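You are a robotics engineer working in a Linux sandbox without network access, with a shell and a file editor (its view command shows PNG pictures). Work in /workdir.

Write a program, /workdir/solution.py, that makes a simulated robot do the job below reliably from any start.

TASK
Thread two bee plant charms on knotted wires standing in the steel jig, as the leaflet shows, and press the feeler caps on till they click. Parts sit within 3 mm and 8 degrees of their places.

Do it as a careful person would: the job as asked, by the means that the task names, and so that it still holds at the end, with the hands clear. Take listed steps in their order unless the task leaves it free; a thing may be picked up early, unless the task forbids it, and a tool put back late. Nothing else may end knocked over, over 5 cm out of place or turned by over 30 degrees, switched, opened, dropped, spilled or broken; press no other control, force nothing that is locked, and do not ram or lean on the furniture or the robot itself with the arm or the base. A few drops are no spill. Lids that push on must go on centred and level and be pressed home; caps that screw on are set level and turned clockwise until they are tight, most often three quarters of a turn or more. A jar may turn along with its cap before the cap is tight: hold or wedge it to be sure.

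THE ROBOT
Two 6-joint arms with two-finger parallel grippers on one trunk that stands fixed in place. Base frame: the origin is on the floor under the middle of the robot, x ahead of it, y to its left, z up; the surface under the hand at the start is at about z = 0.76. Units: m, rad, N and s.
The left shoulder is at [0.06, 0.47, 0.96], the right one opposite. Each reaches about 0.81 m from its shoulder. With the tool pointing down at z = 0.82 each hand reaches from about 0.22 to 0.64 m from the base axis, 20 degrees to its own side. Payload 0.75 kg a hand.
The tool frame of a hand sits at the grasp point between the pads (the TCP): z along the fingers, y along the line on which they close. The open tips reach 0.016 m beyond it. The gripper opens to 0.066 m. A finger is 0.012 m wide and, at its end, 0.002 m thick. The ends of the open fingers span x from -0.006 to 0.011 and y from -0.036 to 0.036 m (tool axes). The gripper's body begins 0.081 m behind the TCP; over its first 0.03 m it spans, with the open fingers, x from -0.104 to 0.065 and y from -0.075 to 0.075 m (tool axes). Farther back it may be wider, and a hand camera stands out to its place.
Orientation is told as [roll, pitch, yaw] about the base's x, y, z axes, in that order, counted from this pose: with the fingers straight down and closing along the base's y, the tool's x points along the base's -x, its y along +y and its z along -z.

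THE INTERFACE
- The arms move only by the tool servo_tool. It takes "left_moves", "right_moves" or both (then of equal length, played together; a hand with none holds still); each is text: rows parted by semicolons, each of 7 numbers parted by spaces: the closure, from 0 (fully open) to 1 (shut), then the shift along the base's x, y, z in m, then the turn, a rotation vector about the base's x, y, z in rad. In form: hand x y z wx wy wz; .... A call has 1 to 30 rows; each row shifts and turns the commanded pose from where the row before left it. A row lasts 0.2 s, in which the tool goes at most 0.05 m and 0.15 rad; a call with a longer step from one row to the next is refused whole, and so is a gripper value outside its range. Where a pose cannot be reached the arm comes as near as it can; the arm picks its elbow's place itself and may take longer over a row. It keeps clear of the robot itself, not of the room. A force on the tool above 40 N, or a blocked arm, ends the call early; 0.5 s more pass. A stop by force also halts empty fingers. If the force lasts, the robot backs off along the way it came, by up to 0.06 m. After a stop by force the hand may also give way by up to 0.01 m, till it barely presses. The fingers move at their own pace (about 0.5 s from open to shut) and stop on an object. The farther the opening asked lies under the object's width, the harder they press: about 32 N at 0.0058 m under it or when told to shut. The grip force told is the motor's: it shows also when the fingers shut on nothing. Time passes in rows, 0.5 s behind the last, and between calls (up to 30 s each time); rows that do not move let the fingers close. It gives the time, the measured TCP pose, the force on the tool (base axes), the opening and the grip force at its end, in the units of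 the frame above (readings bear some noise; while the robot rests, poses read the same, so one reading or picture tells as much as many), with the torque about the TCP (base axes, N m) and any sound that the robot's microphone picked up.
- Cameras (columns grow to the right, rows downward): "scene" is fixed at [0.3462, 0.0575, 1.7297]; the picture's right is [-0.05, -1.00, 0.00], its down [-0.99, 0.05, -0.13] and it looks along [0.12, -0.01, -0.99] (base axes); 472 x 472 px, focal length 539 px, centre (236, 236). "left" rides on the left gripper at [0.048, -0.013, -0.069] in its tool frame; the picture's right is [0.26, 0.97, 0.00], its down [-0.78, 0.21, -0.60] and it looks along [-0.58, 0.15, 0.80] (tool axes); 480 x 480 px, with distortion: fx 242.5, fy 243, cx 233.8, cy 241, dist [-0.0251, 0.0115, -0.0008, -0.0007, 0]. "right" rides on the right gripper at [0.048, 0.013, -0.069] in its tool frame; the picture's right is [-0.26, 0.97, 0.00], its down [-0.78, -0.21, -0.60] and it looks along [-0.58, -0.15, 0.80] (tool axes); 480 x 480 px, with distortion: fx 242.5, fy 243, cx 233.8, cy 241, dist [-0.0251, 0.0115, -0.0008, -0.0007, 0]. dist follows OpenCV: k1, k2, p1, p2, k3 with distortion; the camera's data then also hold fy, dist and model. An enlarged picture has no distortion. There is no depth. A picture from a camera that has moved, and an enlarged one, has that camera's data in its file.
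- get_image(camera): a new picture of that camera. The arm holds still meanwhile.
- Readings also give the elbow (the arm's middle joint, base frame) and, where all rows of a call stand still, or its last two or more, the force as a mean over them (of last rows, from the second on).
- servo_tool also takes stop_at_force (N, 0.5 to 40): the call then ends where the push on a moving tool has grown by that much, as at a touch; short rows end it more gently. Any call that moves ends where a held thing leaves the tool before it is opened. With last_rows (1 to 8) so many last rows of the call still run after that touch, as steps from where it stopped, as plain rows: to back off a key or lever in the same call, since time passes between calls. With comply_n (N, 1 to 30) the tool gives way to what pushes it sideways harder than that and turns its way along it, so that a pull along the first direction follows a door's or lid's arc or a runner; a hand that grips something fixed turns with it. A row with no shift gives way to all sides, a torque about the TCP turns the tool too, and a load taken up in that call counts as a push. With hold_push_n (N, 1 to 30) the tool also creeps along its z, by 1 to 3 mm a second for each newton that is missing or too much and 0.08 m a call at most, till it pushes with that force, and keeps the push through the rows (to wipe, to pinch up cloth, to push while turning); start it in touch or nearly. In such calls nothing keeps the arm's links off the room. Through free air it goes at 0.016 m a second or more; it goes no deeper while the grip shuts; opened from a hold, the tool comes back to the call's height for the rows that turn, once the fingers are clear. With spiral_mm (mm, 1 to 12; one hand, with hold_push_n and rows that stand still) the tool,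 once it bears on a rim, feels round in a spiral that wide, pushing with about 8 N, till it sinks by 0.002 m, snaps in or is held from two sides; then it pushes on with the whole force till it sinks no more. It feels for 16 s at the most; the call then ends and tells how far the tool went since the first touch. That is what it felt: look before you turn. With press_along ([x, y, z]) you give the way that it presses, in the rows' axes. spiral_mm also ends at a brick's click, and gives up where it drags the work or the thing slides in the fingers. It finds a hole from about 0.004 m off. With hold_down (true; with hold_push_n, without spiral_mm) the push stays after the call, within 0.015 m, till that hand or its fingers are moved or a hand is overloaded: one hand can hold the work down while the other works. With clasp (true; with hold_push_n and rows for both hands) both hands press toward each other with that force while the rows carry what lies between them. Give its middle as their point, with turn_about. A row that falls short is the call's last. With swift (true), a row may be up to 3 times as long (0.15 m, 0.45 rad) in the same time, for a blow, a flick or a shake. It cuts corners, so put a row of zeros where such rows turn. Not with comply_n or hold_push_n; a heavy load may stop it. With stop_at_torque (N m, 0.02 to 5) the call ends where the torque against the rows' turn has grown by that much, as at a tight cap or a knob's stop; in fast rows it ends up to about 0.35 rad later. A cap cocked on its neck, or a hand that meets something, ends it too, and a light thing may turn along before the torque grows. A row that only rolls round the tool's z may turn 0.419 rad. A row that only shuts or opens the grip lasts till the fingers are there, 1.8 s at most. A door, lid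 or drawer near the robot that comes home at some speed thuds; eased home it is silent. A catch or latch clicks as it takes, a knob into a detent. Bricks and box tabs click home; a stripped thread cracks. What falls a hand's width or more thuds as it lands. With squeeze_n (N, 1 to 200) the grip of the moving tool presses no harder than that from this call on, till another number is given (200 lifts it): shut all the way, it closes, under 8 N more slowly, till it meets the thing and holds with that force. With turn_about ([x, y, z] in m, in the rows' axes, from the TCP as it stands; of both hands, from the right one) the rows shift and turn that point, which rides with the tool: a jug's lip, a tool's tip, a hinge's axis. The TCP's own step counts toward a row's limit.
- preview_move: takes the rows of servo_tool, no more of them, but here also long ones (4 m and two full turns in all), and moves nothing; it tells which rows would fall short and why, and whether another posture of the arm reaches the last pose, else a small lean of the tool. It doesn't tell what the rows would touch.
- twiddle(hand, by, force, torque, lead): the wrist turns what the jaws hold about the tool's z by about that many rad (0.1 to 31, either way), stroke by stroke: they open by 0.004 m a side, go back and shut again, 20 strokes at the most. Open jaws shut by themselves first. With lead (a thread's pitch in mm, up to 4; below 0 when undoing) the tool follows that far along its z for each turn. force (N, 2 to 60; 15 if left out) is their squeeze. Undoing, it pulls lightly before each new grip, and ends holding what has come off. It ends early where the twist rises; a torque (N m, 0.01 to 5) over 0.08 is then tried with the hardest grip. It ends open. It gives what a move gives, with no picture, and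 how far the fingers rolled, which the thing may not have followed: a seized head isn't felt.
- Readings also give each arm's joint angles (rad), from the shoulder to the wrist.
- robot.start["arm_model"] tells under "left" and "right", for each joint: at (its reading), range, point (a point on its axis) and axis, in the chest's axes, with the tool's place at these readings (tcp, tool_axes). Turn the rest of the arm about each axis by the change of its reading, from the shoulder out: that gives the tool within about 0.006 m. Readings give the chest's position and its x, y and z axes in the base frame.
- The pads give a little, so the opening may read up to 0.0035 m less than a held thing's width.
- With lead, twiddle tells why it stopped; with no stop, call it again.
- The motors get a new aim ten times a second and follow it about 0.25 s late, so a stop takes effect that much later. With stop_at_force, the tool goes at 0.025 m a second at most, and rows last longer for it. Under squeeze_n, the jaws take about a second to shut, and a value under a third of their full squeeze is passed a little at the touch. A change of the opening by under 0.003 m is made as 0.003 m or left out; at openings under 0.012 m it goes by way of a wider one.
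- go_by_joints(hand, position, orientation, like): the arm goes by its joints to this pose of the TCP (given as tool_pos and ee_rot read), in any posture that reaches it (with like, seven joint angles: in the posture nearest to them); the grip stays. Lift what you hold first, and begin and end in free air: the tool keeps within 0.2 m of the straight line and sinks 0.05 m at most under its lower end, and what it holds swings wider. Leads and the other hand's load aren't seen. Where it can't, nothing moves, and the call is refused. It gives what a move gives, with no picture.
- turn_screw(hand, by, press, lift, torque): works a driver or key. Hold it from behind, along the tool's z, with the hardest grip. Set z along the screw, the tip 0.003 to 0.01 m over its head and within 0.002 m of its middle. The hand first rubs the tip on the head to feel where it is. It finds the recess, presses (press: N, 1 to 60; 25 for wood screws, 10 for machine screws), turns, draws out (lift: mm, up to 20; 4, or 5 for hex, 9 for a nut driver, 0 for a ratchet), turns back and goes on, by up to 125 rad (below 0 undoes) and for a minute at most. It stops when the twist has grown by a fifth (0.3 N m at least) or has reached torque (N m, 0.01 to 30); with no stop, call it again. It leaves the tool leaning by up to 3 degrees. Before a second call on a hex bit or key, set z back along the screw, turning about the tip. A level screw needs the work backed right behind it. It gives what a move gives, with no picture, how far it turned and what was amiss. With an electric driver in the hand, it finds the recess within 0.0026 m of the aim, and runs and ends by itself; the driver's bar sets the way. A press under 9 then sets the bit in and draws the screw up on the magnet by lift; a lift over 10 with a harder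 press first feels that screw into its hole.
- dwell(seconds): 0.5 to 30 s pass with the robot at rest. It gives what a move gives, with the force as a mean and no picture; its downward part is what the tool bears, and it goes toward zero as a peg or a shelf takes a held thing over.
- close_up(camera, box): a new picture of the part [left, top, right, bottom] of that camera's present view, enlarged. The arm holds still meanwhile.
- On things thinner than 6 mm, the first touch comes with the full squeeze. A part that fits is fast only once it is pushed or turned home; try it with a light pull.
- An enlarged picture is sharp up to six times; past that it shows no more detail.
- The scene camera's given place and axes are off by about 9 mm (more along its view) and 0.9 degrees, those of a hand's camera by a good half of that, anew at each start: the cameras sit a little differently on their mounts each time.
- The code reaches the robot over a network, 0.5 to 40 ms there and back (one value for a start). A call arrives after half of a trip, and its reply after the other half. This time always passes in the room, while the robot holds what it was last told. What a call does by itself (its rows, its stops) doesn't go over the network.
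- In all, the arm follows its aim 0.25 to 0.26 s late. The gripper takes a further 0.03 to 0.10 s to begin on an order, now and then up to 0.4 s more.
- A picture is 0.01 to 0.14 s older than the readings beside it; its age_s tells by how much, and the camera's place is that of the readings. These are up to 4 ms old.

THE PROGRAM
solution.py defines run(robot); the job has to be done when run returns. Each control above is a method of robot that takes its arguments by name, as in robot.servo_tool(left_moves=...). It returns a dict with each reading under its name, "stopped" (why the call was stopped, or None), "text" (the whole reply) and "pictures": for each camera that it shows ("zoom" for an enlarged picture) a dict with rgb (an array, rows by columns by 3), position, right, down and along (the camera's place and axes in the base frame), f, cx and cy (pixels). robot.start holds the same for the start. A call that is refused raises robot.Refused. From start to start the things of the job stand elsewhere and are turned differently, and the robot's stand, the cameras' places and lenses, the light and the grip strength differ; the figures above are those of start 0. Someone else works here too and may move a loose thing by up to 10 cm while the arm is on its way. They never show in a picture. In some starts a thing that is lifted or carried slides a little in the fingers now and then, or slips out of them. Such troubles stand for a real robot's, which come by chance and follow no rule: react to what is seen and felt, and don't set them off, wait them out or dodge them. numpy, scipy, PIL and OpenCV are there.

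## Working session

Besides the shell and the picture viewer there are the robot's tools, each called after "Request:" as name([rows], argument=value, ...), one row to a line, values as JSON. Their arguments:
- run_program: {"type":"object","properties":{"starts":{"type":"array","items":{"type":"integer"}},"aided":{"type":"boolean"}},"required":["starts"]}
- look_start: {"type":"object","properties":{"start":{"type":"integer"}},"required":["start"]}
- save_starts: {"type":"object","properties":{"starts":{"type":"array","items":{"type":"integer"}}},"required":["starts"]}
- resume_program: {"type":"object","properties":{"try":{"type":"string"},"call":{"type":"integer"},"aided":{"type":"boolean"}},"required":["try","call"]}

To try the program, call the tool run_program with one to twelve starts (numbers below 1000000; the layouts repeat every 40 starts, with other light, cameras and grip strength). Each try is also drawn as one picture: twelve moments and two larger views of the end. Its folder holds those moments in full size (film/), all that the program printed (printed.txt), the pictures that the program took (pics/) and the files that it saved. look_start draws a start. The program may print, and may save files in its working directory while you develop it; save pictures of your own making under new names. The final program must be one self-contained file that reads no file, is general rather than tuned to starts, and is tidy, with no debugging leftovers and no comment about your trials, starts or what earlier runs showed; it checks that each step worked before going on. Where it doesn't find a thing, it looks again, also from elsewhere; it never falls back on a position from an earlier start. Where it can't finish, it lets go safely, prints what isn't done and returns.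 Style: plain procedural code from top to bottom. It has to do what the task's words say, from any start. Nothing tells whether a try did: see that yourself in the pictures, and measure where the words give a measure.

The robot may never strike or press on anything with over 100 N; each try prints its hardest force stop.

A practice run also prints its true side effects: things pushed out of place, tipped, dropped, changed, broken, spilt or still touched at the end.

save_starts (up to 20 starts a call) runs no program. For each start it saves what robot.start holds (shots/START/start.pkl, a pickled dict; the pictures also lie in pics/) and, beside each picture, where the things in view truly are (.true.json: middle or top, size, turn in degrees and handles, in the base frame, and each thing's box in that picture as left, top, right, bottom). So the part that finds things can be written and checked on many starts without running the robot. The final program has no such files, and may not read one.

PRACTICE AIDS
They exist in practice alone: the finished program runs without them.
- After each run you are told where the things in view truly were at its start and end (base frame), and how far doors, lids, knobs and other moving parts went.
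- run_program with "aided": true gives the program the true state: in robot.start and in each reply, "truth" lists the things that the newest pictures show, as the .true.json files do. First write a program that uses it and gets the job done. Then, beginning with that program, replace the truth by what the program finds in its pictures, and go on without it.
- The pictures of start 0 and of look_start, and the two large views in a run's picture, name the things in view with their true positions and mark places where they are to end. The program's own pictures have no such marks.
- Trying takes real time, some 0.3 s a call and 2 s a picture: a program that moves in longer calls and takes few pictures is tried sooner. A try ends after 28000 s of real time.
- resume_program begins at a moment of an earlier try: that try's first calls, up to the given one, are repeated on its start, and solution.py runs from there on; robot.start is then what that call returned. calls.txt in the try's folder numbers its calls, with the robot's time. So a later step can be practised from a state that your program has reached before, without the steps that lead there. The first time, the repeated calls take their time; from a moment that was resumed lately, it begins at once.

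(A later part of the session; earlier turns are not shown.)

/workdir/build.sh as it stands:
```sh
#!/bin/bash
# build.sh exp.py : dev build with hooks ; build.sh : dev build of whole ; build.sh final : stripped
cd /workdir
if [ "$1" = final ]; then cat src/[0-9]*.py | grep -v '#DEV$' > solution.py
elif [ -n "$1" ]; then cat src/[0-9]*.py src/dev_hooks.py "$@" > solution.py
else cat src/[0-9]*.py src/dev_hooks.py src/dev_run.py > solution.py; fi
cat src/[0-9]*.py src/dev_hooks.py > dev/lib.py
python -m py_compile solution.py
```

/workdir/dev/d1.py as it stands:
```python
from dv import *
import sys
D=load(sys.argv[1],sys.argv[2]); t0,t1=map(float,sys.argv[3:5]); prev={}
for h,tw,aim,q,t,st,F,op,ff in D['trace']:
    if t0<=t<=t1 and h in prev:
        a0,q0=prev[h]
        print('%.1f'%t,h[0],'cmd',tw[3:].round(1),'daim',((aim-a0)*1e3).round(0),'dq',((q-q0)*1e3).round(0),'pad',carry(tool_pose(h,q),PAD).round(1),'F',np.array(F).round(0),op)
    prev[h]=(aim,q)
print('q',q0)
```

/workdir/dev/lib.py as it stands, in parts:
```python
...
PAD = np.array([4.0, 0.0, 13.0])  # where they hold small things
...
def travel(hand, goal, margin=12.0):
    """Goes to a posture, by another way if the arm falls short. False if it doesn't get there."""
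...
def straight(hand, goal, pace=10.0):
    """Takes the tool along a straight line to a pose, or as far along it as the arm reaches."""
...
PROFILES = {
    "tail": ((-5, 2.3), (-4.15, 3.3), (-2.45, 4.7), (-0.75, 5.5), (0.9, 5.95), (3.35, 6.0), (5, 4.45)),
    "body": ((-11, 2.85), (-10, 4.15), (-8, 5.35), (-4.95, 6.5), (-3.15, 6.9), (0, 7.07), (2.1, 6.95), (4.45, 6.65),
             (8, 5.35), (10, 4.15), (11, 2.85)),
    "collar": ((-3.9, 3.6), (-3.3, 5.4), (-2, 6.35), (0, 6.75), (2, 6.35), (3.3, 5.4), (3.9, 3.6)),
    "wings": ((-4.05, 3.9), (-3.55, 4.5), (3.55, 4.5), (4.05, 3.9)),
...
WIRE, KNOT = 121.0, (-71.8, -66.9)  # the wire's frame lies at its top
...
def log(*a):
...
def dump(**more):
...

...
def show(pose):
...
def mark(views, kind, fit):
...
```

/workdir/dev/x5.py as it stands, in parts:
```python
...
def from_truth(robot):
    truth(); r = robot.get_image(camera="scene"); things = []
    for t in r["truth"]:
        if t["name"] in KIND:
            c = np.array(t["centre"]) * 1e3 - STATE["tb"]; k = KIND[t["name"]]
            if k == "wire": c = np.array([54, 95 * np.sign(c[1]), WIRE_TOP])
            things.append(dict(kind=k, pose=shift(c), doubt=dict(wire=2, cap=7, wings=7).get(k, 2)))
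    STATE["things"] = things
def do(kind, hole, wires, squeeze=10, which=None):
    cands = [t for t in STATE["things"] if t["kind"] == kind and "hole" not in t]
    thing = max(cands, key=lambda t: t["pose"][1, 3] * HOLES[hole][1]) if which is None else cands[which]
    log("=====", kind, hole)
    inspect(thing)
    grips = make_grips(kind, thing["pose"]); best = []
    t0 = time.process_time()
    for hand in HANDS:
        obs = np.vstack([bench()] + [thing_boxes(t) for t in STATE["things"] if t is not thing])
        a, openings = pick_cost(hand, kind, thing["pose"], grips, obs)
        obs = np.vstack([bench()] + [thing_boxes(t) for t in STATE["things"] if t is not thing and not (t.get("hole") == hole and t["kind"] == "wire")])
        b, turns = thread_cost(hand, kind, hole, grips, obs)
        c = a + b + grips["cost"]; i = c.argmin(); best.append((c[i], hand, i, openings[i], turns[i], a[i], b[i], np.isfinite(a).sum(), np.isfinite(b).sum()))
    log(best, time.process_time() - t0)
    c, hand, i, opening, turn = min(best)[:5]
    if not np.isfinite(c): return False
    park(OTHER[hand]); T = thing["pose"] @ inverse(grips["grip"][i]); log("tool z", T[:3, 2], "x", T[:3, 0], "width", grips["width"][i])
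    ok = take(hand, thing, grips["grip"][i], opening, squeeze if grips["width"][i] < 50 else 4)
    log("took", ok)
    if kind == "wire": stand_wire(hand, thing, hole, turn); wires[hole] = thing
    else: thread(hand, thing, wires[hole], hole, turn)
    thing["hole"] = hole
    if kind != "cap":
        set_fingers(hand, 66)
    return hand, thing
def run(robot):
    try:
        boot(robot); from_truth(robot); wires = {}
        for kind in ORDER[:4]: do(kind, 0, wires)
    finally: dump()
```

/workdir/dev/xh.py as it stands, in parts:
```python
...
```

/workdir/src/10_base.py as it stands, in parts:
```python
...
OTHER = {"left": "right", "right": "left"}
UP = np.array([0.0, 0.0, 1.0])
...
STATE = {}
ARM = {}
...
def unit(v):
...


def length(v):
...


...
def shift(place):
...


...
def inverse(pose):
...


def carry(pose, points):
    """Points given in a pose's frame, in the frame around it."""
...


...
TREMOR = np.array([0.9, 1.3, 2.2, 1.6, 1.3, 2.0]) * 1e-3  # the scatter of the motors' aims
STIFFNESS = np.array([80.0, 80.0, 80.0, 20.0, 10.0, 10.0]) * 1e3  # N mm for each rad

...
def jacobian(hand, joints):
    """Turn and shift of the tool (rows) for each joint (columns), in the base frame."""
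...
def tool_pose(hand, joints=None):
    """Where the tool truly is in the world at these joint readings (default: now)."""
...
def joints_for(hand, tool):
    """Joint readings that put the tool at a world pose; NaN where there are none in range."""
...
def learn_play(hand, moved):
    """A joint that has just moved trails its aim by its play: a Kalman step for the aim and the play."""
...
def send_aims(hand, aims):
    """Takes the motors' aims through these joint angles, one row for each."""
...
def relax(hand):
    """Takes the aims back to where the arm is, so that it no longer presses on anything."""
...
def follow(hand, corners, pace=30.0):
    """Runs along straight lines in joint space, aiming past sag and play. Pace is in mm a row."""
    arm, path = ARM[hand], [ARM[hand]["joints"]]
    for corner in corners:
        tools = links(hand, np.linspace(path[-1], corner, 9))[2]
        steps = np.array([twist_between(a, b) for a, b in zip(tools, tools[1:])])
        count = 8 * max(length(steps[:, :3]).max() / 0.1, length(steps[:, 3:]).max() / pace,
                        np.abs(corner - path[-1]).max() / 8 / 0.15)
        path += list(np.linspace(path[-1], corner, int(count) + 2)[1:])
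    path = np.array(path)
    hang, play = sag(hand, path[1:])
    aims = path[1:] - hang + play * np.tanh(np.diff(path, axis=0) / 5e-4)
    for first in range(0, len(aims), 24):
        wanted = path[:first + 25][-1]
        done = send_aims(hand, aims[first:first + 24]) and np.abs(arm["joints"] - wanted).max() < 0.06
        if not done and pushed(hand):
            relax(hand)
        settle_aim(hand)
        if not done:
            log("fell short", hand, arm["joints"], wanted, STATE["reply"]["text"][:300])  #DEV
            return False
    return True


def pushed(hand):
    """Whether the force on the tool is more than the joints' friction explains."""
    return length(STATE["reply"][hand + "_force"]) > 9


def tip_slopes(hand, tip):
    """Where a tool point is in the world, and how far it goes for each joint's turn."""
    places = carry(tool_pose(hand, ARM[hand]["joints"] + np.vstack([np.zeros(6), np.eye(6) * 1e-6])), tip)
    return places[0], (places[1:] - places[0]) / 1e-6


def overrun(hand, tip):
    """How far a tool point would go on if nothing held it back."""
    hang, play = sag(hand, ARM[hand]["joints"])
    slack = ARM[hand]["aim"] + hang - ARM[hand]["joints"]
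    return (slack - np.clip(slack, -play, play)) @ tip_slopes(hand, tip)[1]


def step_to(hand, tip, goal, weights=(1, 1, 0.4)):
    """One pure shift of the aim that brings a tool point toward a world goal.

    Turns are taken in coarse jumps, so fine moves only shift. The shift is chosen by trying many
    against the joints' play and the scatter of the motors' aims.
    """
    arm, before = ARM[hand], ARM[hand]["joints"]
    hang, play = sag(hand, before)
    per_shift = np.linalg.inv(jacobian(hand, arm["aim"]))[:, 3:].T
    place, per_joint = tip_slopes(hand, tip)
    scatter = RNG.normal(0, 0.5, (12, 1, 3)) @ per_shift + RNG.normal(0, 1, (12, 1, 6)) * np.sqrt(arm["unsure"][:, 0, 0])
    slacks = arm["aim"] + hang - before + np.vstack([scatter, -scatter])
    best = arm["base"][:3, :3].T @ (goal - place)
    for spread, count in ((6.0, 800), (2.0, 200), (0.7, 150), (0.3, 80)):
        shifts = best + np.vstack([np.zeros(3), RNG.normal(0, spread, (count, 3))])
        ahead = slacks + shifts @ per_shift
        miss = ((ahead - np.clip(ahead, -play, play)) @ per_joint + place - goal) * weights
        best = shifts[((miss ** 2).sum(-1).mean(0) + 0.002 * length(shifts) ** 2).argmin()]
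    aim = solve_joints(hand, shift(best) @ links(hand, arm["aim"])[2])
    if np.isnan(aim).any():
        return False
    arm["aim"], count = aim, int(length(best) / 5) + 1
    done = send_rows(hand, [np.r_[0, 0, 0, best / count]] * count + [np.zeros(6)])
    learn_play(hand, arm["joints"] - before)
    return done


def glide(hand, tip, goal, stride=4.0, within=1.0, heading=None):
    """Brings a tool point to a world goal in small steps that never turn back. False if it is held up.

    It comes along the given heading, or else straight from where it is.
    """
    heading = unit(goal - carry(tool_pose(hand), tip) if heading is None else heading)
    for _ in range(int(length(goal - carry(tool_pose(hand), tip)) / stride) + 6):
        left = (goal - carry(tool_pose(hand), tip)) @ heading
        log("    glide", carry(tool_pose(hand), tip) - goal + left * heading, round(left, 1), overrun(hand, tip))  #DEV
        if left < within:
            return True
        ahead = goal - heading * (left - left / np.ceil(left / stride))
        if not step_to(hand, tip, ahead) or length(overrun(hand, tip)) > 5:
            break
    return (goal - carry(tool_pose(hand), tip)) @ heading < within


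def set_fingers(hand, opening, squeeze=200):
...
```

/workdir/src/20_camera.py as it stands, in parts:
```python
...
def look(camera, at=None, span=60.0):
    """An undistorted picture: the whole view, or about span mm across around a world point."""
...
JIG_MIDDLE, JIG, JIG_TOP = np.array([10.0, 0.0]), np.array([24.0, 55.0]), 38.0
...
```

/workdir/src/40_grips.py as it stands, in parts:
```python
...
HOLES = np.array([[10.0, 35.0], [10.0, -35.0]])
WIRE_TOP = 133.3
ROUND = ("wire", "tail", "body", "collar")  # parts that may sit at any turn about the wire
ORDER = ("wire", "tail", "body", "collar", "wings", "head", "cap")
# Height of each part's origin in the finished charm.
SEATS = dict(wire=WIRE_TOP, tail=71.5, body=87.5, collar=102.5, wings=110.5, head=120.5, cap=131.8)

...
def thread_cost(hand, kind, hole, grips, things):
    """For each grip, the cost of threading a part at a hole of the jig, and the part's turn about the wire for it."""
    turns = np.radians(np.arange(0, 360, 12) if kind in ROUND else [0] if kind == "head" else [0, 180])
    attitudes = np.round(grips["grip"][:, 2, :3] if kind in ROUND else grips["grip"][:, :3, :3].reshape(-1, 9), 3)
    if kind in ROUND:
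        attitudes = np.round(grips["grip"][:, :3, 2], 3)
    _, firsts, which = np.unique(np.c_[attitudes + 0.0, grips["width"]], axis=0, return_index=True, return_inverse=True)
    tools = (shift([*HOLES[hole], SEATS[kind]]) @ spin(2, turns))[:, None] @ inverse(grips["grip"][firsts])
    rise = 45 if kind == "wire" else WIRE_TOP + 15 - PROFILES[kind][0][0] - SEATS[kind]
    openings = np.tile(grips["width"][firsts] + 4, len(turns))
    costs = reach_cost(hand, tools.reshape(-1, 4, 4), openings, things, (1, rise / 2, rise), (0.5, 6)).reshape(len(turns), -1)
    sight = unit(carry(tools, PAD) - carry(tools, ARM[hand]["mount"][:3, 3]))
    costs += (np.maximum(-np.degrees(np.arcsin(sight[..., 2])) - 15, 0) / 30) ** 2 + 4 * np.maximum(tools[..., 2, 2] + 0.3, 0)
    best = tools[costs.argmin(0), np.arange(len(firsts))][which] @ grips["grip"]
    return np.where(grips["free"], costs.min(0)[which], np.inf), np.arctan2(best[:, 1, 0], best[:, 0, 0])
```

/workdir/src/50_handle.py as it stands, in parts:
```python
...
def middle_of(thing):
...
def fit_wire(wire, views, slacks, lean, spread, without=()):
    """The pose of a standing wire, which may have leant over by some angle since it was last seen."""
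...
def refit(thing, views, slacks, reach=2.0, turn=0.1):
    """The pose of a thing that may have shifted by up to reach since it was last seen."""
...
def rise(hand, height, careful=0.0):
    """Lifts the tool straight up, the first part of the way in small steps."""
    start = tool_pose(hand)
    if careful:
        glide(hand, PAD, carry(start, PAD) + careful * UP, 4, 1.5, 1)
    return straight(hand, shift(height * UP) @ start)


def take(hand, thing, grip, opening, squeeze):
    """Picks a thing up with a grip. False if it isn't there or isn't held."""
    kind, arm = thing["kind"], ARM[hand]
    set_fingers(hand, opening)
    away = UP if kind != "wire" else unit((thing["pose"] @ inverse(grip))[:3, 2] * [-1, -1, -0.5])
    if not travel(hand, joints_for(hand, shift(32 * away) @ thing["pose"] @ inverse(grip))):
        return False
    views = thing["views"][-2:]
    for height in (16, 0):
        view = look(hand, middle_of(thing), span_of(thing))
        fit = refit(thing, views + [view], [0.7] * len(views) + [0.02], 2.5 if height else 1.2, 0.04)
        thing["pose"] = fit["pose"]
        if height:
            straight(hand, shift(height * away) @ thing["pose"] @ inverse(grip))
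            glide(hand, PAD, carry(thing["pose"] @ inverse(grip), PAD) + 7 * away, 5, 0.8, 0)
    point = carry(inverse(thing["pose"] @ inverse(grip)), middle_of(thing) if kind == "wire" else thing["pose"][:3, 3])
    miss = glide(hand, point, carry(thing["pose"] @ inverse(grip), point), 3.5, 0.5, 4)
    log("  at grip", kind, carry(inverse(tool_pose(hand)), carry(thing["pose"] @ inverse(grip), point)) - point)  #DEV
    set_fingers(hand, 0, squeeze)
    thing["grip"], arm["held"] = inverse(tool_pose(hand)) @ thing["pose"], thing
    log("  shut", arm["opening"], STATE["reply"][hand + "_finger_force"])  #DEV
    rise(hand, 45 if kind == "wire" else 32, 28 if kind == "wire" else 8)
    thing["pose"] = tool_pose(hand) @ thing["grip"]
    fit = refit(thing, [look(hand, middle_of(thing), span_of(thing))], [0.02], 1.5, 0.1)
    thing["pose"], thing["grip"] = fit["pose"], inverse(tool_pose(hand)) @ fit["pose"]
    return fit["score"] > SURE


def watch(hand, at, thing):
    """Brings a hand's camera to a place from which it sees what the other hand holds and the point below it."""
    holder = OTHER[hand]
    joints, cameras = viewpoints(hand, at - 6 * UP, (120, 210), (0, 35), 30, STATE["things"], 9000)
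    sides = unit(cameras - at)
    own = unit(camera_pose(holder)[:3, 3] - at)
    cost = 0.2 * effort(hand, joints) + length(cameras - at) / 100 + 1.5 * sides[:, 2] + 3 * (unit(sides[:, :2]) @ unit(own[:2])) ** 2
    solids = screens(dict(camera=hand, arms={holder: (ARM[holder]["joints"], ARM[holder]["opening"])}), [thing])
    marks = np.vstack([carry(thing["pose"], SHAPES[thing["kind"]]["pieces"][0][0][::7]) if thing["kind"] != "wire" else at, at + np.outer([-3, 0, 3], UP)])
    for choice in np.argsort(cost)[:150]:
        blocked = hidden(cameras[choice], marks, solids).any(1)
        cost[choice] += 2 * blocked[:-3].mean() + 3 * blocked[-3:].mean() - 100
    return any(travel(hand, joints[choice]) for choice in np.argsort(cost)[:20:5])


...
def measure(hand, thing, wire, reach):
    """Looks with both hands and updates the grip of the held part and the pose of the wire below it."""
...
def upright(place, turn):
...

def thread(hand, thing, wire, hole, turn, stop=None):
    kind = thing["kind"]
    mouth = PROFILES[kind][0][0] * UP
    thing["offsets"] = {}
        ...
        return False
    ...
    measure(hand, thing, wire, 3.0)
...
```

```bash
cd /workdir; python - <<'E'
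p='src/10_base.py'; s=open(p).read()
s=s.replace('[80.0, 80.0, 80.0, 20.0, 10.0, 10.0]','[200.0, 260.0, 280.0, 70.0, 125.0, 70.0]')
a=s.index('def pushed('); b=s.index('def tip_slopes(')
s=s[:a]+'''def pushed(hand, by=5.0):
    """Whether the force on the tool is more than the joints' friction explains, which is mostly level."""
    return length(np.multiply(STATE["reply"][hand + "_force"], [0.4, 0.4, 1])) > by


'''+s[b:]
a=s.index('def overrun('); b=s.index('def step_to(')
s=s[:a]+s[b:]
s=s.replace('''    learn_play(hand, arm["joints"] - before)
''','''    if not pushed(hand, 4):
        learn_play(hand, arm["joints"] - before)
''')
s=s.replace('''round(left, 1), overrun(hand, tip))  #DEV''','''round(left, 1), STATE["reply"][hand + "_force"])  #DEV''')
s=s.replace('''or length(overrun(hand, tip)) > 5:''','''or pushed(hand):''')
s=s.replace('''        if not done and pushed(hand):''','''        if not done and pushed(hand, 7):''')
open(p,'w').write(s)

p='src/40_grips.py'; s=open(p).read()
s=s.replace('WIRE_TOP = 133.3','WIRE_TOP = 135.3')
s=s.replace('tail=71.5, body=87.5, collar=102.5, wings=110.5, head=120.5, cap=131.8','tail=73.4, body=89.4, collar=104.3, wings=112.3, head=122.3, cap=133.6')
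s=s.replace('''    attitudes = np.round(grips["grip"][:, 2, :3] if kind in ROUND else grips["grip"][:, :3, :3].reshape(-1, 9), 3)
    if kind in ROUND:
        attitudes = np.round(grips["grip"][:, :3, 2], 3)
''','''    attitudes = np.round(grips["grip"][:, :3, 2] if kind in ROUND else grips["grip"][:, :3, :3].reshape(-1, 9), 3)
''')
open(p,'w').write(s)

p='src/50_handle.py'; s=open(p).read()
s=s.replace('''glide(hand, PAD, carry(start, PAD) + careful * UP, 4, 1.5, 1)''','''glide(hand, PAD, carry(start, PAD) + careful * UP, 4, 2)''')
s=s.replace('''glide(hand, PAD, carry(thing["pose"] @ inverse(grip), PAD) + 7 * away, 5, 0.8, 0)''','''glide(hand, PAD, carry(thing["pose"] @ inverse(grip), PAD) + 9 * away, 4, 2, -away)''')
s=s.replace('''    for height in (16, 0):''','''    for height in (20, 0):''')
s=s.replace('''carry(thing["pose"] @ inverse(grip), point), 3.5, 0.5, 4)''','''carry(thing["pose"] @ inverse(grip), point), 3.0, 0.8, -away)''')
s=s.replace('''1.5 * sides[:, 2] + 3 * (unit''','''1.5 * sides[:, 2] + 2 * (unit''').replace('2 * blocked[:-3].mean()','4 * blocked[:-3].mean()')
a=s.index('def thread(')
s=s[:a]+'''def press(hand, tip):
    """Presses straight down, ever harder, until there is a click."""
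    arm = ARM[hand]
    start, force = carry(tool_pose(hand), tip), 0
    for _ in range(14):
        place, per_joint = tip_slopes(hand, tip)
        back = arm["base"][:3, :3].T @ (start - place) * [0.6, 0.6, 0]
        aim = arm["aim"] + per_joint @ (-3.0 * UP) / STIFFNESS + np.linalg.solve(jacobian(hand, arm["aim"]), np.r_[0, 0, 0, back])
        done = send_aims(hand, np.linspace(arm["aim"], aim, 3)[1:])
        log("   press", carry(tool_pose(hand), tip) - start, STATE["reply"][hand + "_force"], STATE["reply"][hand + "_torque"], show(tool_pose(hand) @ arm["held"]["grip"]))  #DEV
        look(OTHER[hand], start, 50)  #DEV
        if not done or "click" in STATE["reply"]["text"] or STATE["reply"][hand + "_force"][2] > 30:
            break
    log(STATE["reply"]["text"][-600:])  #DEV
    relax(hand)


def thread(hand, thing, wire, hole, turn, stop=None):
    kind, arm = thing["kind"], ARM[hand]
    mouth = PROFILES[kind][0][0] * UP
    thing["offsets"] = {}
    if not travel(hand, joints_for(hand, upright(wire["pose"][:3, 3] + 22 * UP - mouth, turn) @ inverse(thing["grip"]))):
        return False
    thing["pose"] = tool_pose(hand) @ thing["grip"]
    release = SEATS[kind] + (12 if kind in ROUND else 1.5)
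    arm["sweep"] = [joints_for(hand, upright([*HOLES[hole], z], turn) @ inverse(thing["grip"])) for z in np.linspace(release, 175, 4)]
    arm["sweep"] = [q for q in arm["sweep"] if not np.isnan(q[0])]
    watch(OTHER[hand], wire["pose"][:3, 3] + 7 * UP, thing)
    arm["sweep"] = []
    measure(hand, thing, wire, 3.0)
    straight(hand, upright(wire["pose"][:3, 3] + 14 * UP - mouth, turn) @ inverse(thing["grip"]))
    glide(hand, carry(thing["grip"], mouth), wire["pose"][:3, 3] + 6 * UP, 3, 1.5, -UP)
    measure(hand, thing, wire, 1.2)
    top, tip = wire["pose"][:3, 3], carry(thing["grip"], mouth)
    log("  entered", glide(hand, tip, top - 6 * UP, 2.5, 1.5, -UP))
    measure(hand, thing, wire, 2.0)
    log("  in", carry(inverse(wire["pose"]), carry(thing["pose"], mouth)))  #DEV
    if kind == "cap":
        press(hand, thing["grip"][:3, 3])
        measure(hand, thing, wire, 2.0)
    else:
        goal = carry(wire["pose"], (release - WIRE_TOP) * UP) + (wire["pose"][:3, 2] - UP) * (release - JIG_TOP) * -0.5
        log("  lowered", glide(hand, thing["grip"][:3, 3], goal, 5, 1.5))
    log("  seated", show(tool_pose(hand) @ thing["grip"]), STATE["reply"][hand + "_force"])  #DEV
    thing["pose"] = tool_pose(hand) @ thing["grip"]
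    look(OTHER[hand], middle_of(thing), 80)
    let_go(hand, thing, WIRE_TOP + 25 - thing["pose"][2, 3])
    thing["pose"] = upright([*HOLES[hole], SEATS[kind]], turn)
    refit(thing, [look(OTHER[hand], middle_of(thing), 80), look(hand, middle_of(thing), 80)], [0.7, 0.7], 2.5, 0.15)
    return True


def let_go(hand, thing, height, spare=6):
    if pushed(hand, 4):
        relax(hand)
    set_fingers(hand, ARM[hand]["opening"] + spare)
    ARM[hand]["held"] = None
    rise(hand, height, 8)


def stand_wire(hand, wire, hole, turn):
    end = np.array([0, 0, -WIRE])
    mouth = np.r_[HOLES[hole], JIG_TOP]
    if not travel(hand, joints_for(hand, upright(mouth + 22 * UP - end, turn) @ inverse(wire["grip"]))):
        return False
    wire["pose"] = tool_pose(hand) @ wire["grip"]
    ARM[hand]["sweep"] = [joints_for(hand, shift(-z * UP) @ tool_pose(hand)) for z in (22, 46)]
    watch(OTHER[hand], mouth + 12 * UP, wire)
    ARM[hand]["sweep"] = []
    views = [look(camera, mouth + 35 * UP, 85) for camera in (hand, OTHER[hand])]
    fit = refit(wire, views, [0.02, 1.0], 2.0, 0.15)
    wire["grip"] = inverse(tool_pose(hand)) @ fit["pose"]
    straight(hand, upright(mouth + 12 * UP - end, turn) @ inverse(wire["grip"]))
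    tip = carry(wire["grip"], end)
    glide(hand, tip, mouth + 4 * UP, 3, 1.5, -UP)
    for camera in (hand, OTHER[hand]): look(camera, mouth + 5 * UP, 30)
    glide(hand, tip, mouth - 22 * UP, 3, 1.5, -UP)
    look(OTHER[hand], mouth + 30 * UP, 85)
    wire["pose"] = tool_pose(hand) @ wire["grip"]
    set_fingers(hand, ARM[hand]["opening"] + 10)
    ARM[hand]["held"] = None
    straight(hand, shift(32 * unit(tool_pose(hand)[:3, 2] * [-1, -1, -0.5])) @ tool_pose(hand))
    wire["pose"] = upright([*HOLES[hole], WIRE_TOP], turn)
    views = [look(OTHER[hand], mouth + 50 * UP, 110), look(hand, mouth + 50 * UP, 100)]
    fit = fit_wire(wire, views, [0.7, 0.7], 0.03, 2)
    mark(views, "wire", fit); log("  stands", show(fit["pose"]), round(fit["score"], 2))  #DEV
    wire["pose"] = fit["pose"]
    return True
'''
open(p,'w').write(s)
p='dev/x5.py'; s=open(p).read()
s=s.replace('WIRE_TOP])','133.3])').replace('for kind in ORDER[:4]: do(kind, 0, wires)','for kind in ORDER: do(kind, 0, wires)')
s=s.replace('''    thing = max(cands, key=lambda t: t["pose"][1, 3] * HOLES[hole][1]) if which is None else cands[which]''','''    thing = max(cands, key=lambda t: t["pose"][1, 3] * HOLES[hole][1] + (t["pose"][2, 3] > 8) * 1e6 * (kind == "wings")) if which is None else cands[which]''')
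s=s.replace('''    if not np.isfinite(c): return False
''','''    if not np.isfinite(c):
        return do(kind, hole, wires, squeeze, [t is thing for t in cands].index(False)) if which is None else False
''')
s=s.replace('''    if kind != "cap":
        set_fingers(hand, 66)
''','''    dump()
''')
open(p,'w').write(s)
E
./build.sh dev/xh.py dev/x5.py
```

```text
(no output)
```

Request:
run_program(starts=[2,1], aided=true)

```text
start 2: the program ran to its end; ended at 840 s after 587 calls; force stops 0; side effects: none; picture: runs/023_start2/film.png
truly, at the start (base frame, m): knotted twin wire middle [0.548, 0.046, 0.832], turned -90.0 degrees; tail bead middle [0.445, 0.055, 0.78], turned -90.0 degrees; striped body bead middle [0.589, -0.18, 0.771], turned 64.0 degrees; collar bead middle [0.445, 0.105, 0.779], turned -90.0 degrees; eyelet with wings middle [0.363, -0.071, 0.769], turned 65.0 degrees; eyed head bead middle [0.35, -0.021, 0.766], turned 126.0 degrees; knotted twin wire middle [0.548, -0.146, 0.832], turned -90.0 degrees; tail bead middle [0.445, -0.155, 0.78], turned -90.0 degrees; striped body bead middle [0.385, 0.134, 0.771], turned 68.0 degrees; collar bead middle [0.445, -0.205, 0.779], turned -90.0 degrees; eyelet with wings middle [0.398, -0.064, 0.764], turned -100.0 degrees; eyed head bead middle [0.392, 0.026, 0.766], turned 145.0 degrees; feeler cap middle [0.378, -0.169, 0.764], turned -67.0 degrees; feeler cap middle [0.372, 0.075, 0.764], turned 50.0 degrees; threading jig middle [0.505, -0.05, 0.784], turned -90.0 degrees; pin board middle [0.495, -0.05, 0.777], turned -90.0 degrees
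truly, at the end (base frame, m): knotted twin wire middle [0.506, -0.016, 0.834], turned -157.0 degrees; tail bead middle [0.507, -0.016, 0.832], turned -55.0 degrees; striped body bead middle [0.589, -0.18, 0.771], turned 64.0 degrees; collar bead middle [0.508, -0.016, 0.863], turned -58.0 degrees; eyelet with wings middle [0.363, -0.071, 0.769], turned 65.0 degrees; eyed head bead middle [0.35, -0.021, 0.766], turned 126.0 degrees; knotted twin wire middle [0.548, -0.146, 0.832], turned -90.0 degrees; tail bead middle [0.445, -0.155, 0.78], turned -90.0 degrees; striped body bead middle [0.507, -0.016, 0.848], turned -16.0 degrees; collar bead middle [0.445, -0.205, 0.779], turned -90.0 degrees; eyelet with wings middle [0.399, -0.065, 0.764], turned -95.0 degrees; eyed head bead middle [0.392, 0.026, 0.766], turned 145.0 degrees; feeler cap middle [0.378, -0.169, 0.764], turned -67.0 degrees; feeler cap middle [0.52, 0.067, 0.774], turned -88.0 degrees; threading jig middle [0.505, -0.05, 0.784], turned -90.0 degrees; pin board middle [0.495, -0.05, 0.777], turned -90.0 degrees
truly, parts that move: vise jaw slides from 0 (shut) to 30 (open) mm: 10 at the start, 10 to 10 on the way, 10 at the end; vise crank turns from 0 (shut) to 2690 (open) degrees: 900 at the start, 900 to 900 on the way, 900 at the end

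start 1: the program ran to its end; ended at 786 s after 543 calls; force stops 0; side effects: none; picture: runs/023_start1/film.png
truly, at the start (base frame, m): knotted twin wire middle [0.548, 0.046, 0.832], turned -90.0 degrees; tail bead middle [0.445, 0.055, 0.78], turned -90.0 degrees; striped body bead middle [0.355, 0.088, 0.771], turned 71.0 degrees; collar bead middle [0.445, 0.105, 0.779], turned -90.0 degrees; eyelet with wings middle [0.4, 0.162, 0.769], turned 57.0 degrees; eyed head bead middle [0.351, -0.035, 0.766], turned 99.0 degrees; knotted twin wire middle [0.548, -0.146, 0.832], turned -90.0 degrees; tail bead middle [0.445, -0.155, 0.78], turned -90.0 degrees; striped body bead middle [0.516, 0.171, 0.771], turned 59.0 degrees; collar bead middle [0.445, -0.205, 0.779], turned -90.0 degrees; eyelet with wings middle [0.379, -0.152, 0.769], turned -9.0 degrees; eyed head bead middle [0.475, 0.118, 0.776], turned 64.0 degrees; feeler cap middle [0.394, -0.084, 0.764], turned -19.0 degrees; feeler cap middle [0.588, 0.085, 0.766], turned -169.0 degrees; threading jig middle [0.505, -0.05, 0.784], turned -90.0 degrees; pin board middle [0.495, -0.05, 0.777], turned -90.0 degrees
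truly, at the end (base frame, m): knotted twin wire middle [0.504, -0.014, 0.834], turned 163.0 degrees; tail bead middle [0.444, 0.055, 0.78], turned -90.0 degrees; striped body bead middle [0.355, 0.088, 0.771], turned 71.0 degrees; collar bead middle [0.444, 0.105, 0.779], turned -90.0 degrees; eyelet with wings middle [0.504, -0.014, 0.857], turned 86.0 degrees; eyed head bead middle [0.351, -0.035, 0.766], turned 99.0 degrees; knotted twin wire middle [0.548, -0.146, 0.832], turned -90.0 degrees; striped body bead middle [0.504, -0.014, 0.839], turned 86.0 degrees; eyelet with wings middle [0.379, -0.152, 0.769], turned -9.0 degrees; eyed head bead middle [0.728, 0.111, 0.766], turned -101.0 degrees; feeler cap middle [0.698, 0.033, 0.767], turned 66.0 degrees; feeler cap middle [0.588, 0.085, 0.766], turned -170.0 degrees; threading jig middle [0.505, -0.05, 0.784], turned -90.0 degrees; pin board middle [0.494, -0.05, 0.777], turned -90.0 degrees; vise jaw middle [0.329, 0.47, 0.824], slid to 0.01 (shut 0.0, open 0.03); vise crank middle [0.278, 0.47, 0.792], turned to 900.0 degrees (shut 0.0, open 2690.0)
truly, parts that move: vise jaw slides from 0 (shut) to 30 (open) mm: 10 at the start, 10 to 10 on the way, 10 at the end; vise crank turns from 0 (shut) to 2690 (open) degrees: 900 at the start, 900 to 900 on the way, 900 at the end; tool drawer slides from 0 (shut) to 320 (open) mm: 0 at the start, 0 to 0 on the way, 0 at the end
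```

```bash
cd /workdir; grep -v "glide\|refit\|KEYS" runs/023_start2/log.txt | cut -c1-190 | sed -n '5,200p' | grep -v "tool z\|calibrated" | cut -c1-150
```

```text
  92.1 v16 ===== wire 0
 101.0 v18 inspect wire [ 52.38  96.57 133.29] yaw 0.0 tilt 1.5 0.77
 101.0 v18 [(0.0, 'left', 31, 14.4, -1.4660765716752373, 0.0, 0.0, 496, 1800), (0.3917871911290233, 'right', 414, 14.4, -0.41887902047863906, 0.375562
 122.9 v20   at grip wire [ 0.49 -0.65  0.56]
 124.7 v20   shut 4.3 10.3
 137.3 v21 took True
 144.1 v21 no way for right [28.5  10.71]
 186.2 v28   stands [  7.33  35.3  135.34] yaw -84.0 tilt 1.6 0.77
 186.2 v28 ===== tail 0
 201.8 v30 inspect tail [-49.92 105.2   20.02] yaw 51.7 tilt 0.2 0.77
 201.8 v30 [(0.0, 'left', 3295, 21.0, 1.2566370614359168, 0.0, 0.0, 944, 1920), (0.12167503581218186, 'right', 5215, 21.0, 0.6283185307179588, 0.12167
 231.6 v32   at grip tail [0.09 0.44 0.02]
 233.2 v32   shut 10.9 10.7
 241.3 v33 took True
 251.6 v35   wire [  7.45  35.03 135.23] yaw -84.0 tilt 1.6 0.82 38 offset [-0.17  0.66]
 258.6 v37   wire [  7.26  34.84 135.2 ] yaw -84.0 tilt 1.9 0.82 55 offset [-0.04  0.67]
 268.6 v37   entered False
 268.6 v39   wire [  7.53  34.79 135.28] yaw -84.0 tilt 1.9 0.81 57 offset [0.12 0.7 ]
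 268.6 v39   in [-0.21 -0.52  2.91]
 282.7 v39   lowered True
 282.7 v39   seated [ 9.46 34.4  84.85] yaw 71.6 tilt 0.4 [-2.8, 3.0, 2.3]
 294.4 v42 ===== body 0
 311.7 v44 inspect body [-109.72  184.16   11.94] yaw -0.1 tilt 0.1 0.78
 311.7 v44 [(0.0, 'left', 31, 23.14, -1.4660765716752373, 0.0, 0.0, 1253, 2160), (0.6359077293703898, 'right', 1373, 23.14, -1.2566370614359172, 0.495
 344.9 v46   at grip body [ 2.2  -0.55  2.67]
 346.6 v46   shut 12.7 7.2
 352.3 v47 took True
 375.3 v49   wire [  7.39  35.82 135.25] yaw -84.0 tilt 2.3 0.86 30 offset [ 0.28 -1.45]
 384.3 v51   wire [  7.45  35.87 135.09] yaw -84.0 tilt 2.4 0.87 38 offset [ 0.15 -1.39]
 396.2 v51   entered False
 396.2 v53   wire [  7.45  35.54 135.1 ] yaw -84.0 tilt 2.4 0.87 39 offset [ 0.03 -1.85]
 396.2 v53   in [-0.38 -0.43  9.68]
 411.4 v53   lowered True
 411.4 v53   seated [ 9.35 34.45 99.99] yaw -83.4 tilt 0.1 [-3.7, 3.7, -0.1]
 423.3 v56 ===== collar 0
 444.5 v58 inspect collar [-50.02 155.65  20.18] yaw 14.8 tilt 0.9 0.86
 444.5 v58 [(0.25560666225587575, 'left', 3872, 22.5, 0.4188790204786398, 0.0, 0.25560666225587575, 1200, 2400), (0.7951419686503558, 'right', 223, 22
 473.2 v60   at grip collar [ 0.26  0.21 -0.38]
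 474.9 v60   shut 12.1 8.2
 484.3 v61 took True
 495.2 v63   wire [  7.44  34.02 135.58] yaw -84.0 tilt 2.1 0.79 43 offset [-0.55 -0.37]
 499.7 v65   wire [  7.85  34.22 135.56] yaw -84.0 tilt 1.8 0.84 62 offset [-0.38 -0.34]
 509.7 v65   entered False
 509.7 v67   wire [  7.7   33.68 135.39] yaw -84.0 tilt 2.0 0.83 66 offset [0.07 0.07]
 509.7 v67   in [ 0.12 -0.71  0.32]
 520.2 v67   lowered True
 520.2 v67   seated [  8.57  34.62 115.32] yaw 23.9 tilt 1.0 [-4.4, 3.8, 1.5]
 531.0 v70 ===== wings 0
 547.5 v72 inspect wings [-132.34  -20.47    6.27] yaw 155.0 tilt 0.2 0.83
 547.5 v72 [(1.5, 'left', 607, 64.0, 3.141592653589793, 0.0, 0.0, 67, 256), (1.5, 'right', 607, 64.0, 3.141592653589793, 0.0, 0.0, 110, 296)] 1.297817
 584.5 v74   at grip wings [15.8  -0.43 12.55]
 589.2 v74   shut 0.6 0.0
 597.9 v75 took False
 597.9 v75 ===== head 0
 618.5 v78 inspect head [-102.77   76.      6.34] yaw -124.9 tilt 0.6 0.76
 618.5 v78 [(1.687282300456069, 'left', 5500, 19.52, 1.2924749439175783e-17, 1.0029371295920553, 0.28434517086401373, 725, 624), (7.728019019105984, '
 653.8 v80   at grip head [10.43 -0.12 16.98]
 655.3 v80   shut 0.0 18.6
 660.8 v81 took False
 685.1 v83   wire [  7.93  33.95 135.51] yaw -84.0 tilt 2.0 0.7 33 offset [ 0.32 -0.41]
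 694.7 v85   wire [  8.28  34.01 135.48] yaw -84.0 tilt 1.7 0.72 47 offset [ 0.4  -0.41]
 705.6 v85   entered False
 705.6 v87   wire [  8.21  34.2  135.5 ] yaw -84.0 tilt 1.7 0.69 47 offset [ 0.07 -0.23]
 705.6 v87   in [ 0.55 -0.42 -0.12]
 715.3 v87   lowered False
 715.3 v87   seated [  9.06  34.56 129.69] yaw -3.5 tilt 18.7 [-0.8, 1.4, -1.3]
 723.0 v90 ===== cap 0
 746.2 v92 inspect cap [-127.98  129.46    6.49] yaw 138.4 tilt 104.7 0.83
 746.2 v92 [(2.7275079085694425, 'left', 2965, 19.939999999999998, -7.3338530473787575e-19, 6.915968187339785e-05, 2.477438748887569, 104, 1320), (3.2
 773.2 v94   at grip cap [ 0.19  0.31 -0.59]
 774.8 v94   shut 10.5 12.5
 778.7 v95 took True
 795.3 v97   wire [  8.81  34.26 135.36] yaw -84.0 tilt 1.7 0.69 47 offset [ 0.91 -0.17]
 805.7 v99   wire [  9.15  34.2  135.27] yaw -84.0 tilt 1.7 0.74 51 offset [ 1.11 -0.02]
 819.4 v99   entered False
 819.4 v101   wire [  9.37  34.19 135.56] yaw -84.0 tilt 1.7 0.71 49 offset [ 1.1  -0.45]
 819.4 v101   in [-0.17  0.05 12.98]
 822.0 v101    press [ 0.09  0.12 -0.07] [0.4, -1.0, 0.1] [-0.02, -0.06, -0.05] [  9.16  34.39 153.71] yaw -2.6 tilt 0.5
 823.2 v102    press [ 0.3   2.13 -4.9 ] [-1.0, 3.8, 1.1] [0.02, -0.07, 0.08] [  9.36  36.41 148.88] yaw -2.1 tilt 1.3
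 824.3 v103    press [  0.22   3.2  -12.13] [-1.3, 2.6, 2.2] [0.0, -0.05, 0.11] [  9.28  37.47 141.66] yaw -1.9 tilt 2.2
 825.5 v104    press [  0.6    1.98 -13.35] [-1.1, 3.7, 5.4] [-0.05, -0.07, 0.02] [  9.66  36.25 140.44] yaw -2.0 tilt 2.0
 826.7 v105    press [ -0.25   0.55 -14.38] [-1.2, 2.9, 9.1] [-0.02, -0.14, 0.01] [  8.82  34.82 139.4 ] yaw -2.1 tilt 2.0
 828.1 v106 STOPPED left stopped in row 3 (left hand): the held thing left the tool; the commanded pose is now the measured one
 828.1 v106 TEXT ['heard: thud']
 828.1 v106    press [ -1.3    2.18 -31.48] [-0.4, -0.3, 0.9] [0.02, -0.1, 0.05] [  7.77  36.45 122.3 ] yaw -1.9 tilt 3.9
 828.1 v107 1858, 0.2079, 1.056]
right_tool_pos: [0.5329, -0.0808, 0.927]
right_ee_rot: [-0.546, -1.218, 2.203]
right_force: [-0.1, -0.2, 0.6]
right_torque: [-0.05, -0.02, 0.02]
right_opening: 0.066
right_finger_force: 0.1
right_joint angles: [0.389, 0.803, 0.0, 1.251, 1.442, 1.143, -2.166]
right_elbow: [0.298, -0.372, 1.1252]
left joints allow a turn about the tool's z of: [5.236, -0.698]
chest position: [-0.0001, -0.0001, 0.96]
chest axes: [[1.0, 0.0, 0.0], [0.0, 1.0, 0.0], [0.0, 0.0, 1.0]]
heard: thud
stopped in row 3 (left hand): the held thing left the tool; the commanded pose is now the measured one
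 829.1 v109   wire [  8.2   34.73 135.53] yaw -84.0 tilt 2.1 0.52 17 offset [ 0.96 -0.48]
 829.1 v109   seated [  6.48  34.25 121.47] yaw 35.6 tilt 23.5 [-0.3, 0.8, -2.0]
```

```bash
cd /workdir; grep -v "glide\|refit\|KEYS" runs/023_start1/log.txt | cut -c1-190 | sed -n '5,200p' | grep -v "tool z\|calibrated\|(0\.\|(inf\|at grip\|took True" | cut -c1-130
```

```text
  91.2 v16 ===== wire 0
 105.7 v18 inspect wire [ 52.28  96.59 133.57] yaw 0.0 tilt 1.2 0.81
 130.9 v20   shut 4.5 11.1
 185.0 v28   stands [ 11.7   36.4  135.52] yaw -84.0 tilt 1.6 0.79
 185.0 v28 ===== tail 0
 202.8 v30 inspect tail [-50.82 105.29  20.44] yaw -17.7 tilt 0.5 0.82
 243.8 v32   shut 0.0 17.2
 253.1 v33 took False
 270.3 v35   wire [ 11.46  36.85 135.75] yaw -84.0 tilt 1.6 0.79 35 offset [-0.04  0.15]
 280.4 v37   wire [ 11.65  36.92 135.63] yaw -84.0 tilt 2.0 0.75 47 offset [ 0.19 -0.37]
 291.3 v37   entered False
 291.3 v39   wire [ 12.12  35.97 135.61] yaw -84.0 tilt 2.0 0.74 47 offset [ 0.21 -0.4 ]
 291.3 v39   in [-1.32  0.73  7.67]
 310.6 v39   lowered False
 310.6 v39   seated [11.12 34.99 91.47] yaw -97.0 tilt 9.0 [-2.2, 2.8, 1.1]
 321.3 v42 ===== body 0
 339.5 v44 inspect body [ 20.8  221.21  11.87] yaw 5.1 tilt 0.1 0.74
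 366.8 v46   shut 13.100000000000001 9.9
 385.2 v49   wire [ 12.23  32.93 135.68] yaw -84.0 tilt 1.8 0.76 21 offset [ 0.15 -0.37]
 395.5 v51   wire [ 12.16  32.95 135.56] yaw -84.0 tilt 1.6 0.77 30 offset [ 0.59 -0.36]
 409.0 v51   entered False
 409.0 v53   wire [ 12.21  32.76 135.49] yaw -84.0 tilt 1.6 0.77 30 offset [ 0.77 -0.27]
 409.0 v53   in [-0.25 -0.25 14.18]
 426.3 v53   lowered False
 426.3 v53   seated [ 10.66  33.64 108.47] yaw 25.0 tilt 0.6 [1.4, -2.2, 0.2]
 437.5 v56 ===== collar 0
 454.1 v58 inspect collar [-51.5  155.77  20.22] yaw -11.8 tilt 179.1 0.84
 454.1 v58 ===== collar 0
 474.4 v60 inspect collar [ -51.09 -154.89   20.42] yaw -0.1 tilt 179.1 0.86
 474.4 v60 ===== wings 0
 498.6 v62 inspect wings [-95.09 212.06   6.32] yaw 146.9 tilt 0.3 0.78
 528.0 v64   shut 8.200000000000001 15.3
 546.7 v67   wire [ 11.83  32.77 135.62] yaw -84.0 tilt 1.6 0.75 57 offset [ 0.36 -0.14]
 551.8 v69   wire [ 11.68  32.48 135.5 ] yaw -84.0 tilt 1.7 0.76 61 offset [ 0.49 -0.15]
 563.1 v69   entered False
 563.1 v71   wire [ 11.56  32.48 135.54] yaw -84.0 tilt 1.6 0.78 62 offset [0.42 0.07]
 563.1 v71   in [-0.51  1.28  3.01]
 575.2 v71   lowered False
 575.2 v71   seated [ 10.17  33.99 119.08] yaw -178.8 tilt 1.6 [-1.9, 2.2, 0.5]
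 581.3 v74 ===== head 0
 605.7 v77 inspect head [-21.67 168.51  16.75] yaw 153.6 tilt 0.8 0.8
 623.2 v79   shut 13.100000000000001 9.1
 651.5 v82   wire [ 11.24  33.47 135.59] yaw -84.0 tilt 1.2 0.73 27 offset [-0.8 -0.1]
 653.1 v84   wire [ 11.08  33.11 135.59] yaw -84.0 tilt 1.0 0.75 33 offset [-0.8  -0.23]
 655.7 v84   entered False
 655.7 v86   wire [ 12.34  32.9  135.57] yaw -84.0 tilt 1.5 0.75 33 offset [-1.03 -0.37]
 655.7 v86   in [ 0.7  -0.83 -0.47]
 657.5 v86   lowered False
 657.5 v86   seated [ 11.95  31.32 141.1 ] yaw 0.1 tilt 2.0 [-1.8, 2.0, 5.7]
 659.5 v87 TEXT ['heard: thud']
 665.3 v89 ===== cap 0
 683.6 v91 inspect cap [ 93.87 129.54   6.23] yaw -175.6 tilt 87.2 0.82
 683.6 v91 ===== cap 0
 708.9 v93 inspect cap [-98.84 -28.07   5.42] yaw -108.5 tilt 104.6 0.84
 732.5 v95   shut 10.6 11.2
 743.9 v98   wire [ 12.14  34.34 135.58] yaw -84.0 tilt 1.5 0.89 27 offset [0. 0.]
 753.9 v100   wire [ 11.69  35.1  135.6 ] yaw -84.0 tilt 1.3 0.88 21 offset [0. 0.]
 765.9 v100   entered False
 765.9 v102   wire [  9.55  34.88 135.73] yaw -84.0 tilt 0.6 0.87 23 offset [0. 0.]
 765.9 v102   in [ 0.38  2.24 11.81]
 768.0 v102    press [-0.07 -0.25 -0.34] [0.7, 0.0, -0.7] [-0.02, -0.13, -0.04] [ 11.74  34.61 152.45] yaw 179.5 tilt 0.5
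 769.2 v103    press [-0.51 -0.88 -2.48] [0.0, 0.7, 1.1] [-0.01, -0.13, -0.05] [ 11.29  33.98 150.31] yaw 179.3 tilt 1.0
 770.3 v104    press [-0.71 -1.99 -9.02] [0.1, -0.7, 1.0] [-0.04, -0.04, -0.01] [ 11.09  32.86 143.76] yaw 179.2 tilt 1.2
 771.5 v105    press [ -1.32  -1.57 -12.18] [0.0, -2.0, 4.1] [0.02, -0.04, 0.05] [ 10.48  33.28 140.61] yaw 179.4 tilt 1.5
 773.3 v106    press [ -1.55  -1.87 -18.8 ] [-1.2, -1.6, 5.8] [-0.04, -0.09, -0.01] [ 10.26  32.98 133.98] yaw 179.4 tilt 2.0
 774.4 v107    press [ -1.56  -1.66 -25.08] [-0.9, -0.4, 6.4] [-0.05, -0.1, -0.07] [ 10.25  33.19 127.71] yaw 179.3 tilt 2.4
 775.6 v108 STOPPED right stopped in row 3 (right hand): the held thing left the tool; the commanded pose is now the measured one
 775.6 v108    press [ -3.25  -2.36 -36.81] [-1.1, 0.1, 3.0] [0.08, -0.06, -0.07] [  8.56  32.5  115.98] yaw 178.8 tilt 4.1
 775.6 v109 left_elbow: [0.0709, 0.4599, 1.2652]
right_tool_pos: [0.4843, -0.0187, 0.8773]
right_ee_rot: [-0.03, -1.324, 0.133]
right_force: [-1.1, 0.1, 3.0]
right_torque: [0.08, -0.06, -0.07]
right_opening: 0.0011
right_finger_force: 11.7
right_joint angles: [1.079, 0.826, 0.0, 1.449, -1.77, 0.96, 2.25]
right_elbow: [0.1829, -0.24, 1.1201]
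right joints allow a turn about the tool's z of: [0.698, -5.236]
chest position: [-0.0, -0.0, 0.9601]
chest axes: [[1.0, 0.0, 0.0], [0.0, 1.0, 0.0], [0.0, 0.0, 1.0]]
stopped in row 3 (right hand): the held thing left the tool; the commanded pose is now the measured one
 776.6 v111   wire [ 10.83  34.24 135.73] yaw -84.0 tilt 0.3 0.77 19 offset [0. 0.]
 776.6 v111   seated [  8.15  33.95 116.62] yaw 171.8 tilt 12.7 [-0.6, -1.2, -1.6]
```

```bash
cd /workdir; awk '$1>378 && $1<412' runs/023_start2/log.txt | grep glide | cut -c1-110; cd dev; python d1.py 23 2 384 392 | cut -c1-170; python dv.py 23 2 "[73,74,78,79,80,92,93,94,95,96,97,98,99,100,101,102,103,104,105,106,107,108,109,110]" 0.85 320
```

```text
 378.7 v49     glide [-0.09  0.38  0.  ] 5.8 [0.3, -0.7, 0.0]
 379.6 v49     glide [-0.15  0.56  0.  ] 5.5 [-1.0, 1.8, -0.6]
 380.6 v49     glide [-0.23  0.55  0.  ] 5.4 [-0.4, -0.4, 0.5]
 381.5 v49     glide [-0.23  0.56  0.  ] 5.3 [-0.3, 0.4, 0.1]
 382.4 v49     glide [-0.31  0.45  0.  ] 5.3 [-0.3, -0.2, -0.1]
 383.4 v49     glide [-0.4   0.63  0.  ] 4.9 [0.1, -0.3, 0.1]
 384.3 v51     glide [-0.39  0.35  0.  ] 16.9 [-0.3, 0.6, -0.2]
 386.0 v51     glide [-0.11 -0.06  0.  ] 16.5 [0.6, -1.3, 0.2]
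 386.9 v51     glide [-0.33  0.08  0.  ] 16.2 [-1.2, 1.1, -0.9]
 387.8 v51     glide [-0.35  0.02  0.  ] 16.2 [-1.3, 1.2, -0.3]
 388.8 v51     glide [-0.41  0.01  0.  ] 16.2 [-1.1, 0.5, 0.2]
 389.7 v51     glide [-0.41  0.02  0.  ] 16.1 [-0.3, -0.4, 0.0]
 390.6 v51     glide [-0.56  0.1   0.  ] 16.1 [2.1, -2.1, 0.1]
 391.5 v51     glide [-0.62  0.22  0.  ] 15.9 [1.6, -1.5, 0.2]
 392.5 v51     glide [-0.72  0.2   0.  ] 15.8 [-0.7, 0.3, -0.2]
 393.4 v51     glide [-0.79  0.2   0.  ] 15.8 [-0.4, 0.3, -0.6]
 394.4 v51     glide [-0.79  0.2   0.  ] 15.8 [-0.5, 0.3, -0.2]
 395.3 v51     glide [-0.79  0.19  0.  ] 15.7 [1.3, 0.4, 1.3]
 396.2 v53     glide [-0.  0.  0.] 54.6 [-0.1, -0.1, 0.2]
 397.9 v53     glide [-0.26 -0.27 -0.01] 51.8 [1.0, -0.8, 1.0]
 398.9 v53     glide [-0.49 -0.14 -0.03] 51.4 [0.6, 1.0, 1.6]
 399.8 v53     glide [-0.45 -0.2  -0.02] 51.2 [-1.1, 0.6, 0.5]
 400.7 v53     glide [-0.72 -0.09 -0.04] 48.1 [-1.5, 0.4, 1.8]
 401.9 v53     glide [-0.5  -0.6  -0.02] 44.2 [-1.7, 1.2, 2.1]
 402.8 v53     glide [-0.31 -0.79  0.  ] 41.3 [-1.4, 0.7, 2.1]
 403.7 v53     glide [-0.69 -0.41 -0.03] 36.0 [-2.8, 2.4, 0.8]
 404.6 v53     glide [-0.94 -0.8  -0.04] 31.3 [-3.9, 2.8, 0.8]
 405.6 v53     glide [-0.83 -1.54 -0.01] 27.5 [-2.6, 1.9, 0.2]
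 406.7 v53     glide [-0.45 -0.16 -0.02] 21.3 [1.1, -0.4, 0.6]
 407.6 v53     glide [-0.22 -0.19 -0.01] 17.0 [-0.4, 0.5, 1.0]
 408.6 v53     glide [-0.24 -0.17 -0.01] 12.8 [-0.8, 1.0, 1.0]
 409.5 v53     glide [-0.27 -0.36 -0.01] 9.3 [-1.0, 0.5, 0.5]
 410.4 v53     glide [-0.4  -0.42 -0.01] 4.9 [-2.0, 0.7, 2.1]
 411.4 v53     glide [-0.76 -0.06 -0.05] -1.2 [-3.7, 3.7, -0.1]
384.3 l cmd [-0.5 -0.1  1.3] daim [ 1. -3.  1. -2.  1.  3.] dq [ 0.  0.  0. -0. -0. -0.] pad [  7.1  37.  159.7] F [-0.  1. -0. -0. -0.  0.] 12.7
386.0 l cmd [ 0.5  0.1 -6.1] daim [ -1.   8.   6.  11.  -7. -17.] dq [  0.   1.   2.   5.  -4. -12.] pad [  7.3  36.6 159.3] F [ 1. -1.  0.  0.  0. -0.] 12.7
386.9 l cmd [-0.3 -0.1  5. ] daim [  0.  -6.  -4. -10.   6.  13.] dq [ 0.  0. -0. -2.  0.  9.] pad [  7.1  36.7 159. ] F [-1.  1. -1. -0. -0.  0.] 12.7
387.8 l cmd [ 0.2 -0.   0.4] daim [-0.  0. -2. -1.  1.  2.] dq [ 0.  0. -0.  0. -0.  0.] pad [  7.1  36.7 159. ] F [-1.  1. -0. -0. -0.  0.] 12.7
388.8 l cmd [ 0.   0.1 -0.6] daim [-0.  1.  1.  2. -1. -2.] dq [ 0.  0. -0. -0.  0. -0.] pad [  7.   36.7 159. ] F [-1.  0.  0. -0. -0.  0.] 12.7
389.7 l cmd [-0.4  0.2  0.4] daim [ 0. -2.  3.  0. -0. -1.] dq [ 0.  0.  0. -0. -0. -0.] pad [  7.   36.7 158.9] F [-0. -0.  0. -0. -0.  0.] 12.7
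390.6 l cmd [-0.2  0.3  0. ] daim [-0. -1.  3.  1. -1. -2.] dq [-0.  0. -0.  0.  1.  0.] pad [  6.9  36.7 158.9] F [ 2. -2.  0.  0. -0.  0.] 12.7
391.5 l cmd [ 0.2 -0.   1. ] daim [-0. -0. -3. -2.  2.  4.] dq [ 0. -0.  0. -1.  0.  0.] pad [  6.8  36.9 158.7] F [ 2. -2.  0. -0. -0.  0.] 12.7
q [ 0.63  0.74  1.14  0.97  0.82 -1.38]
```

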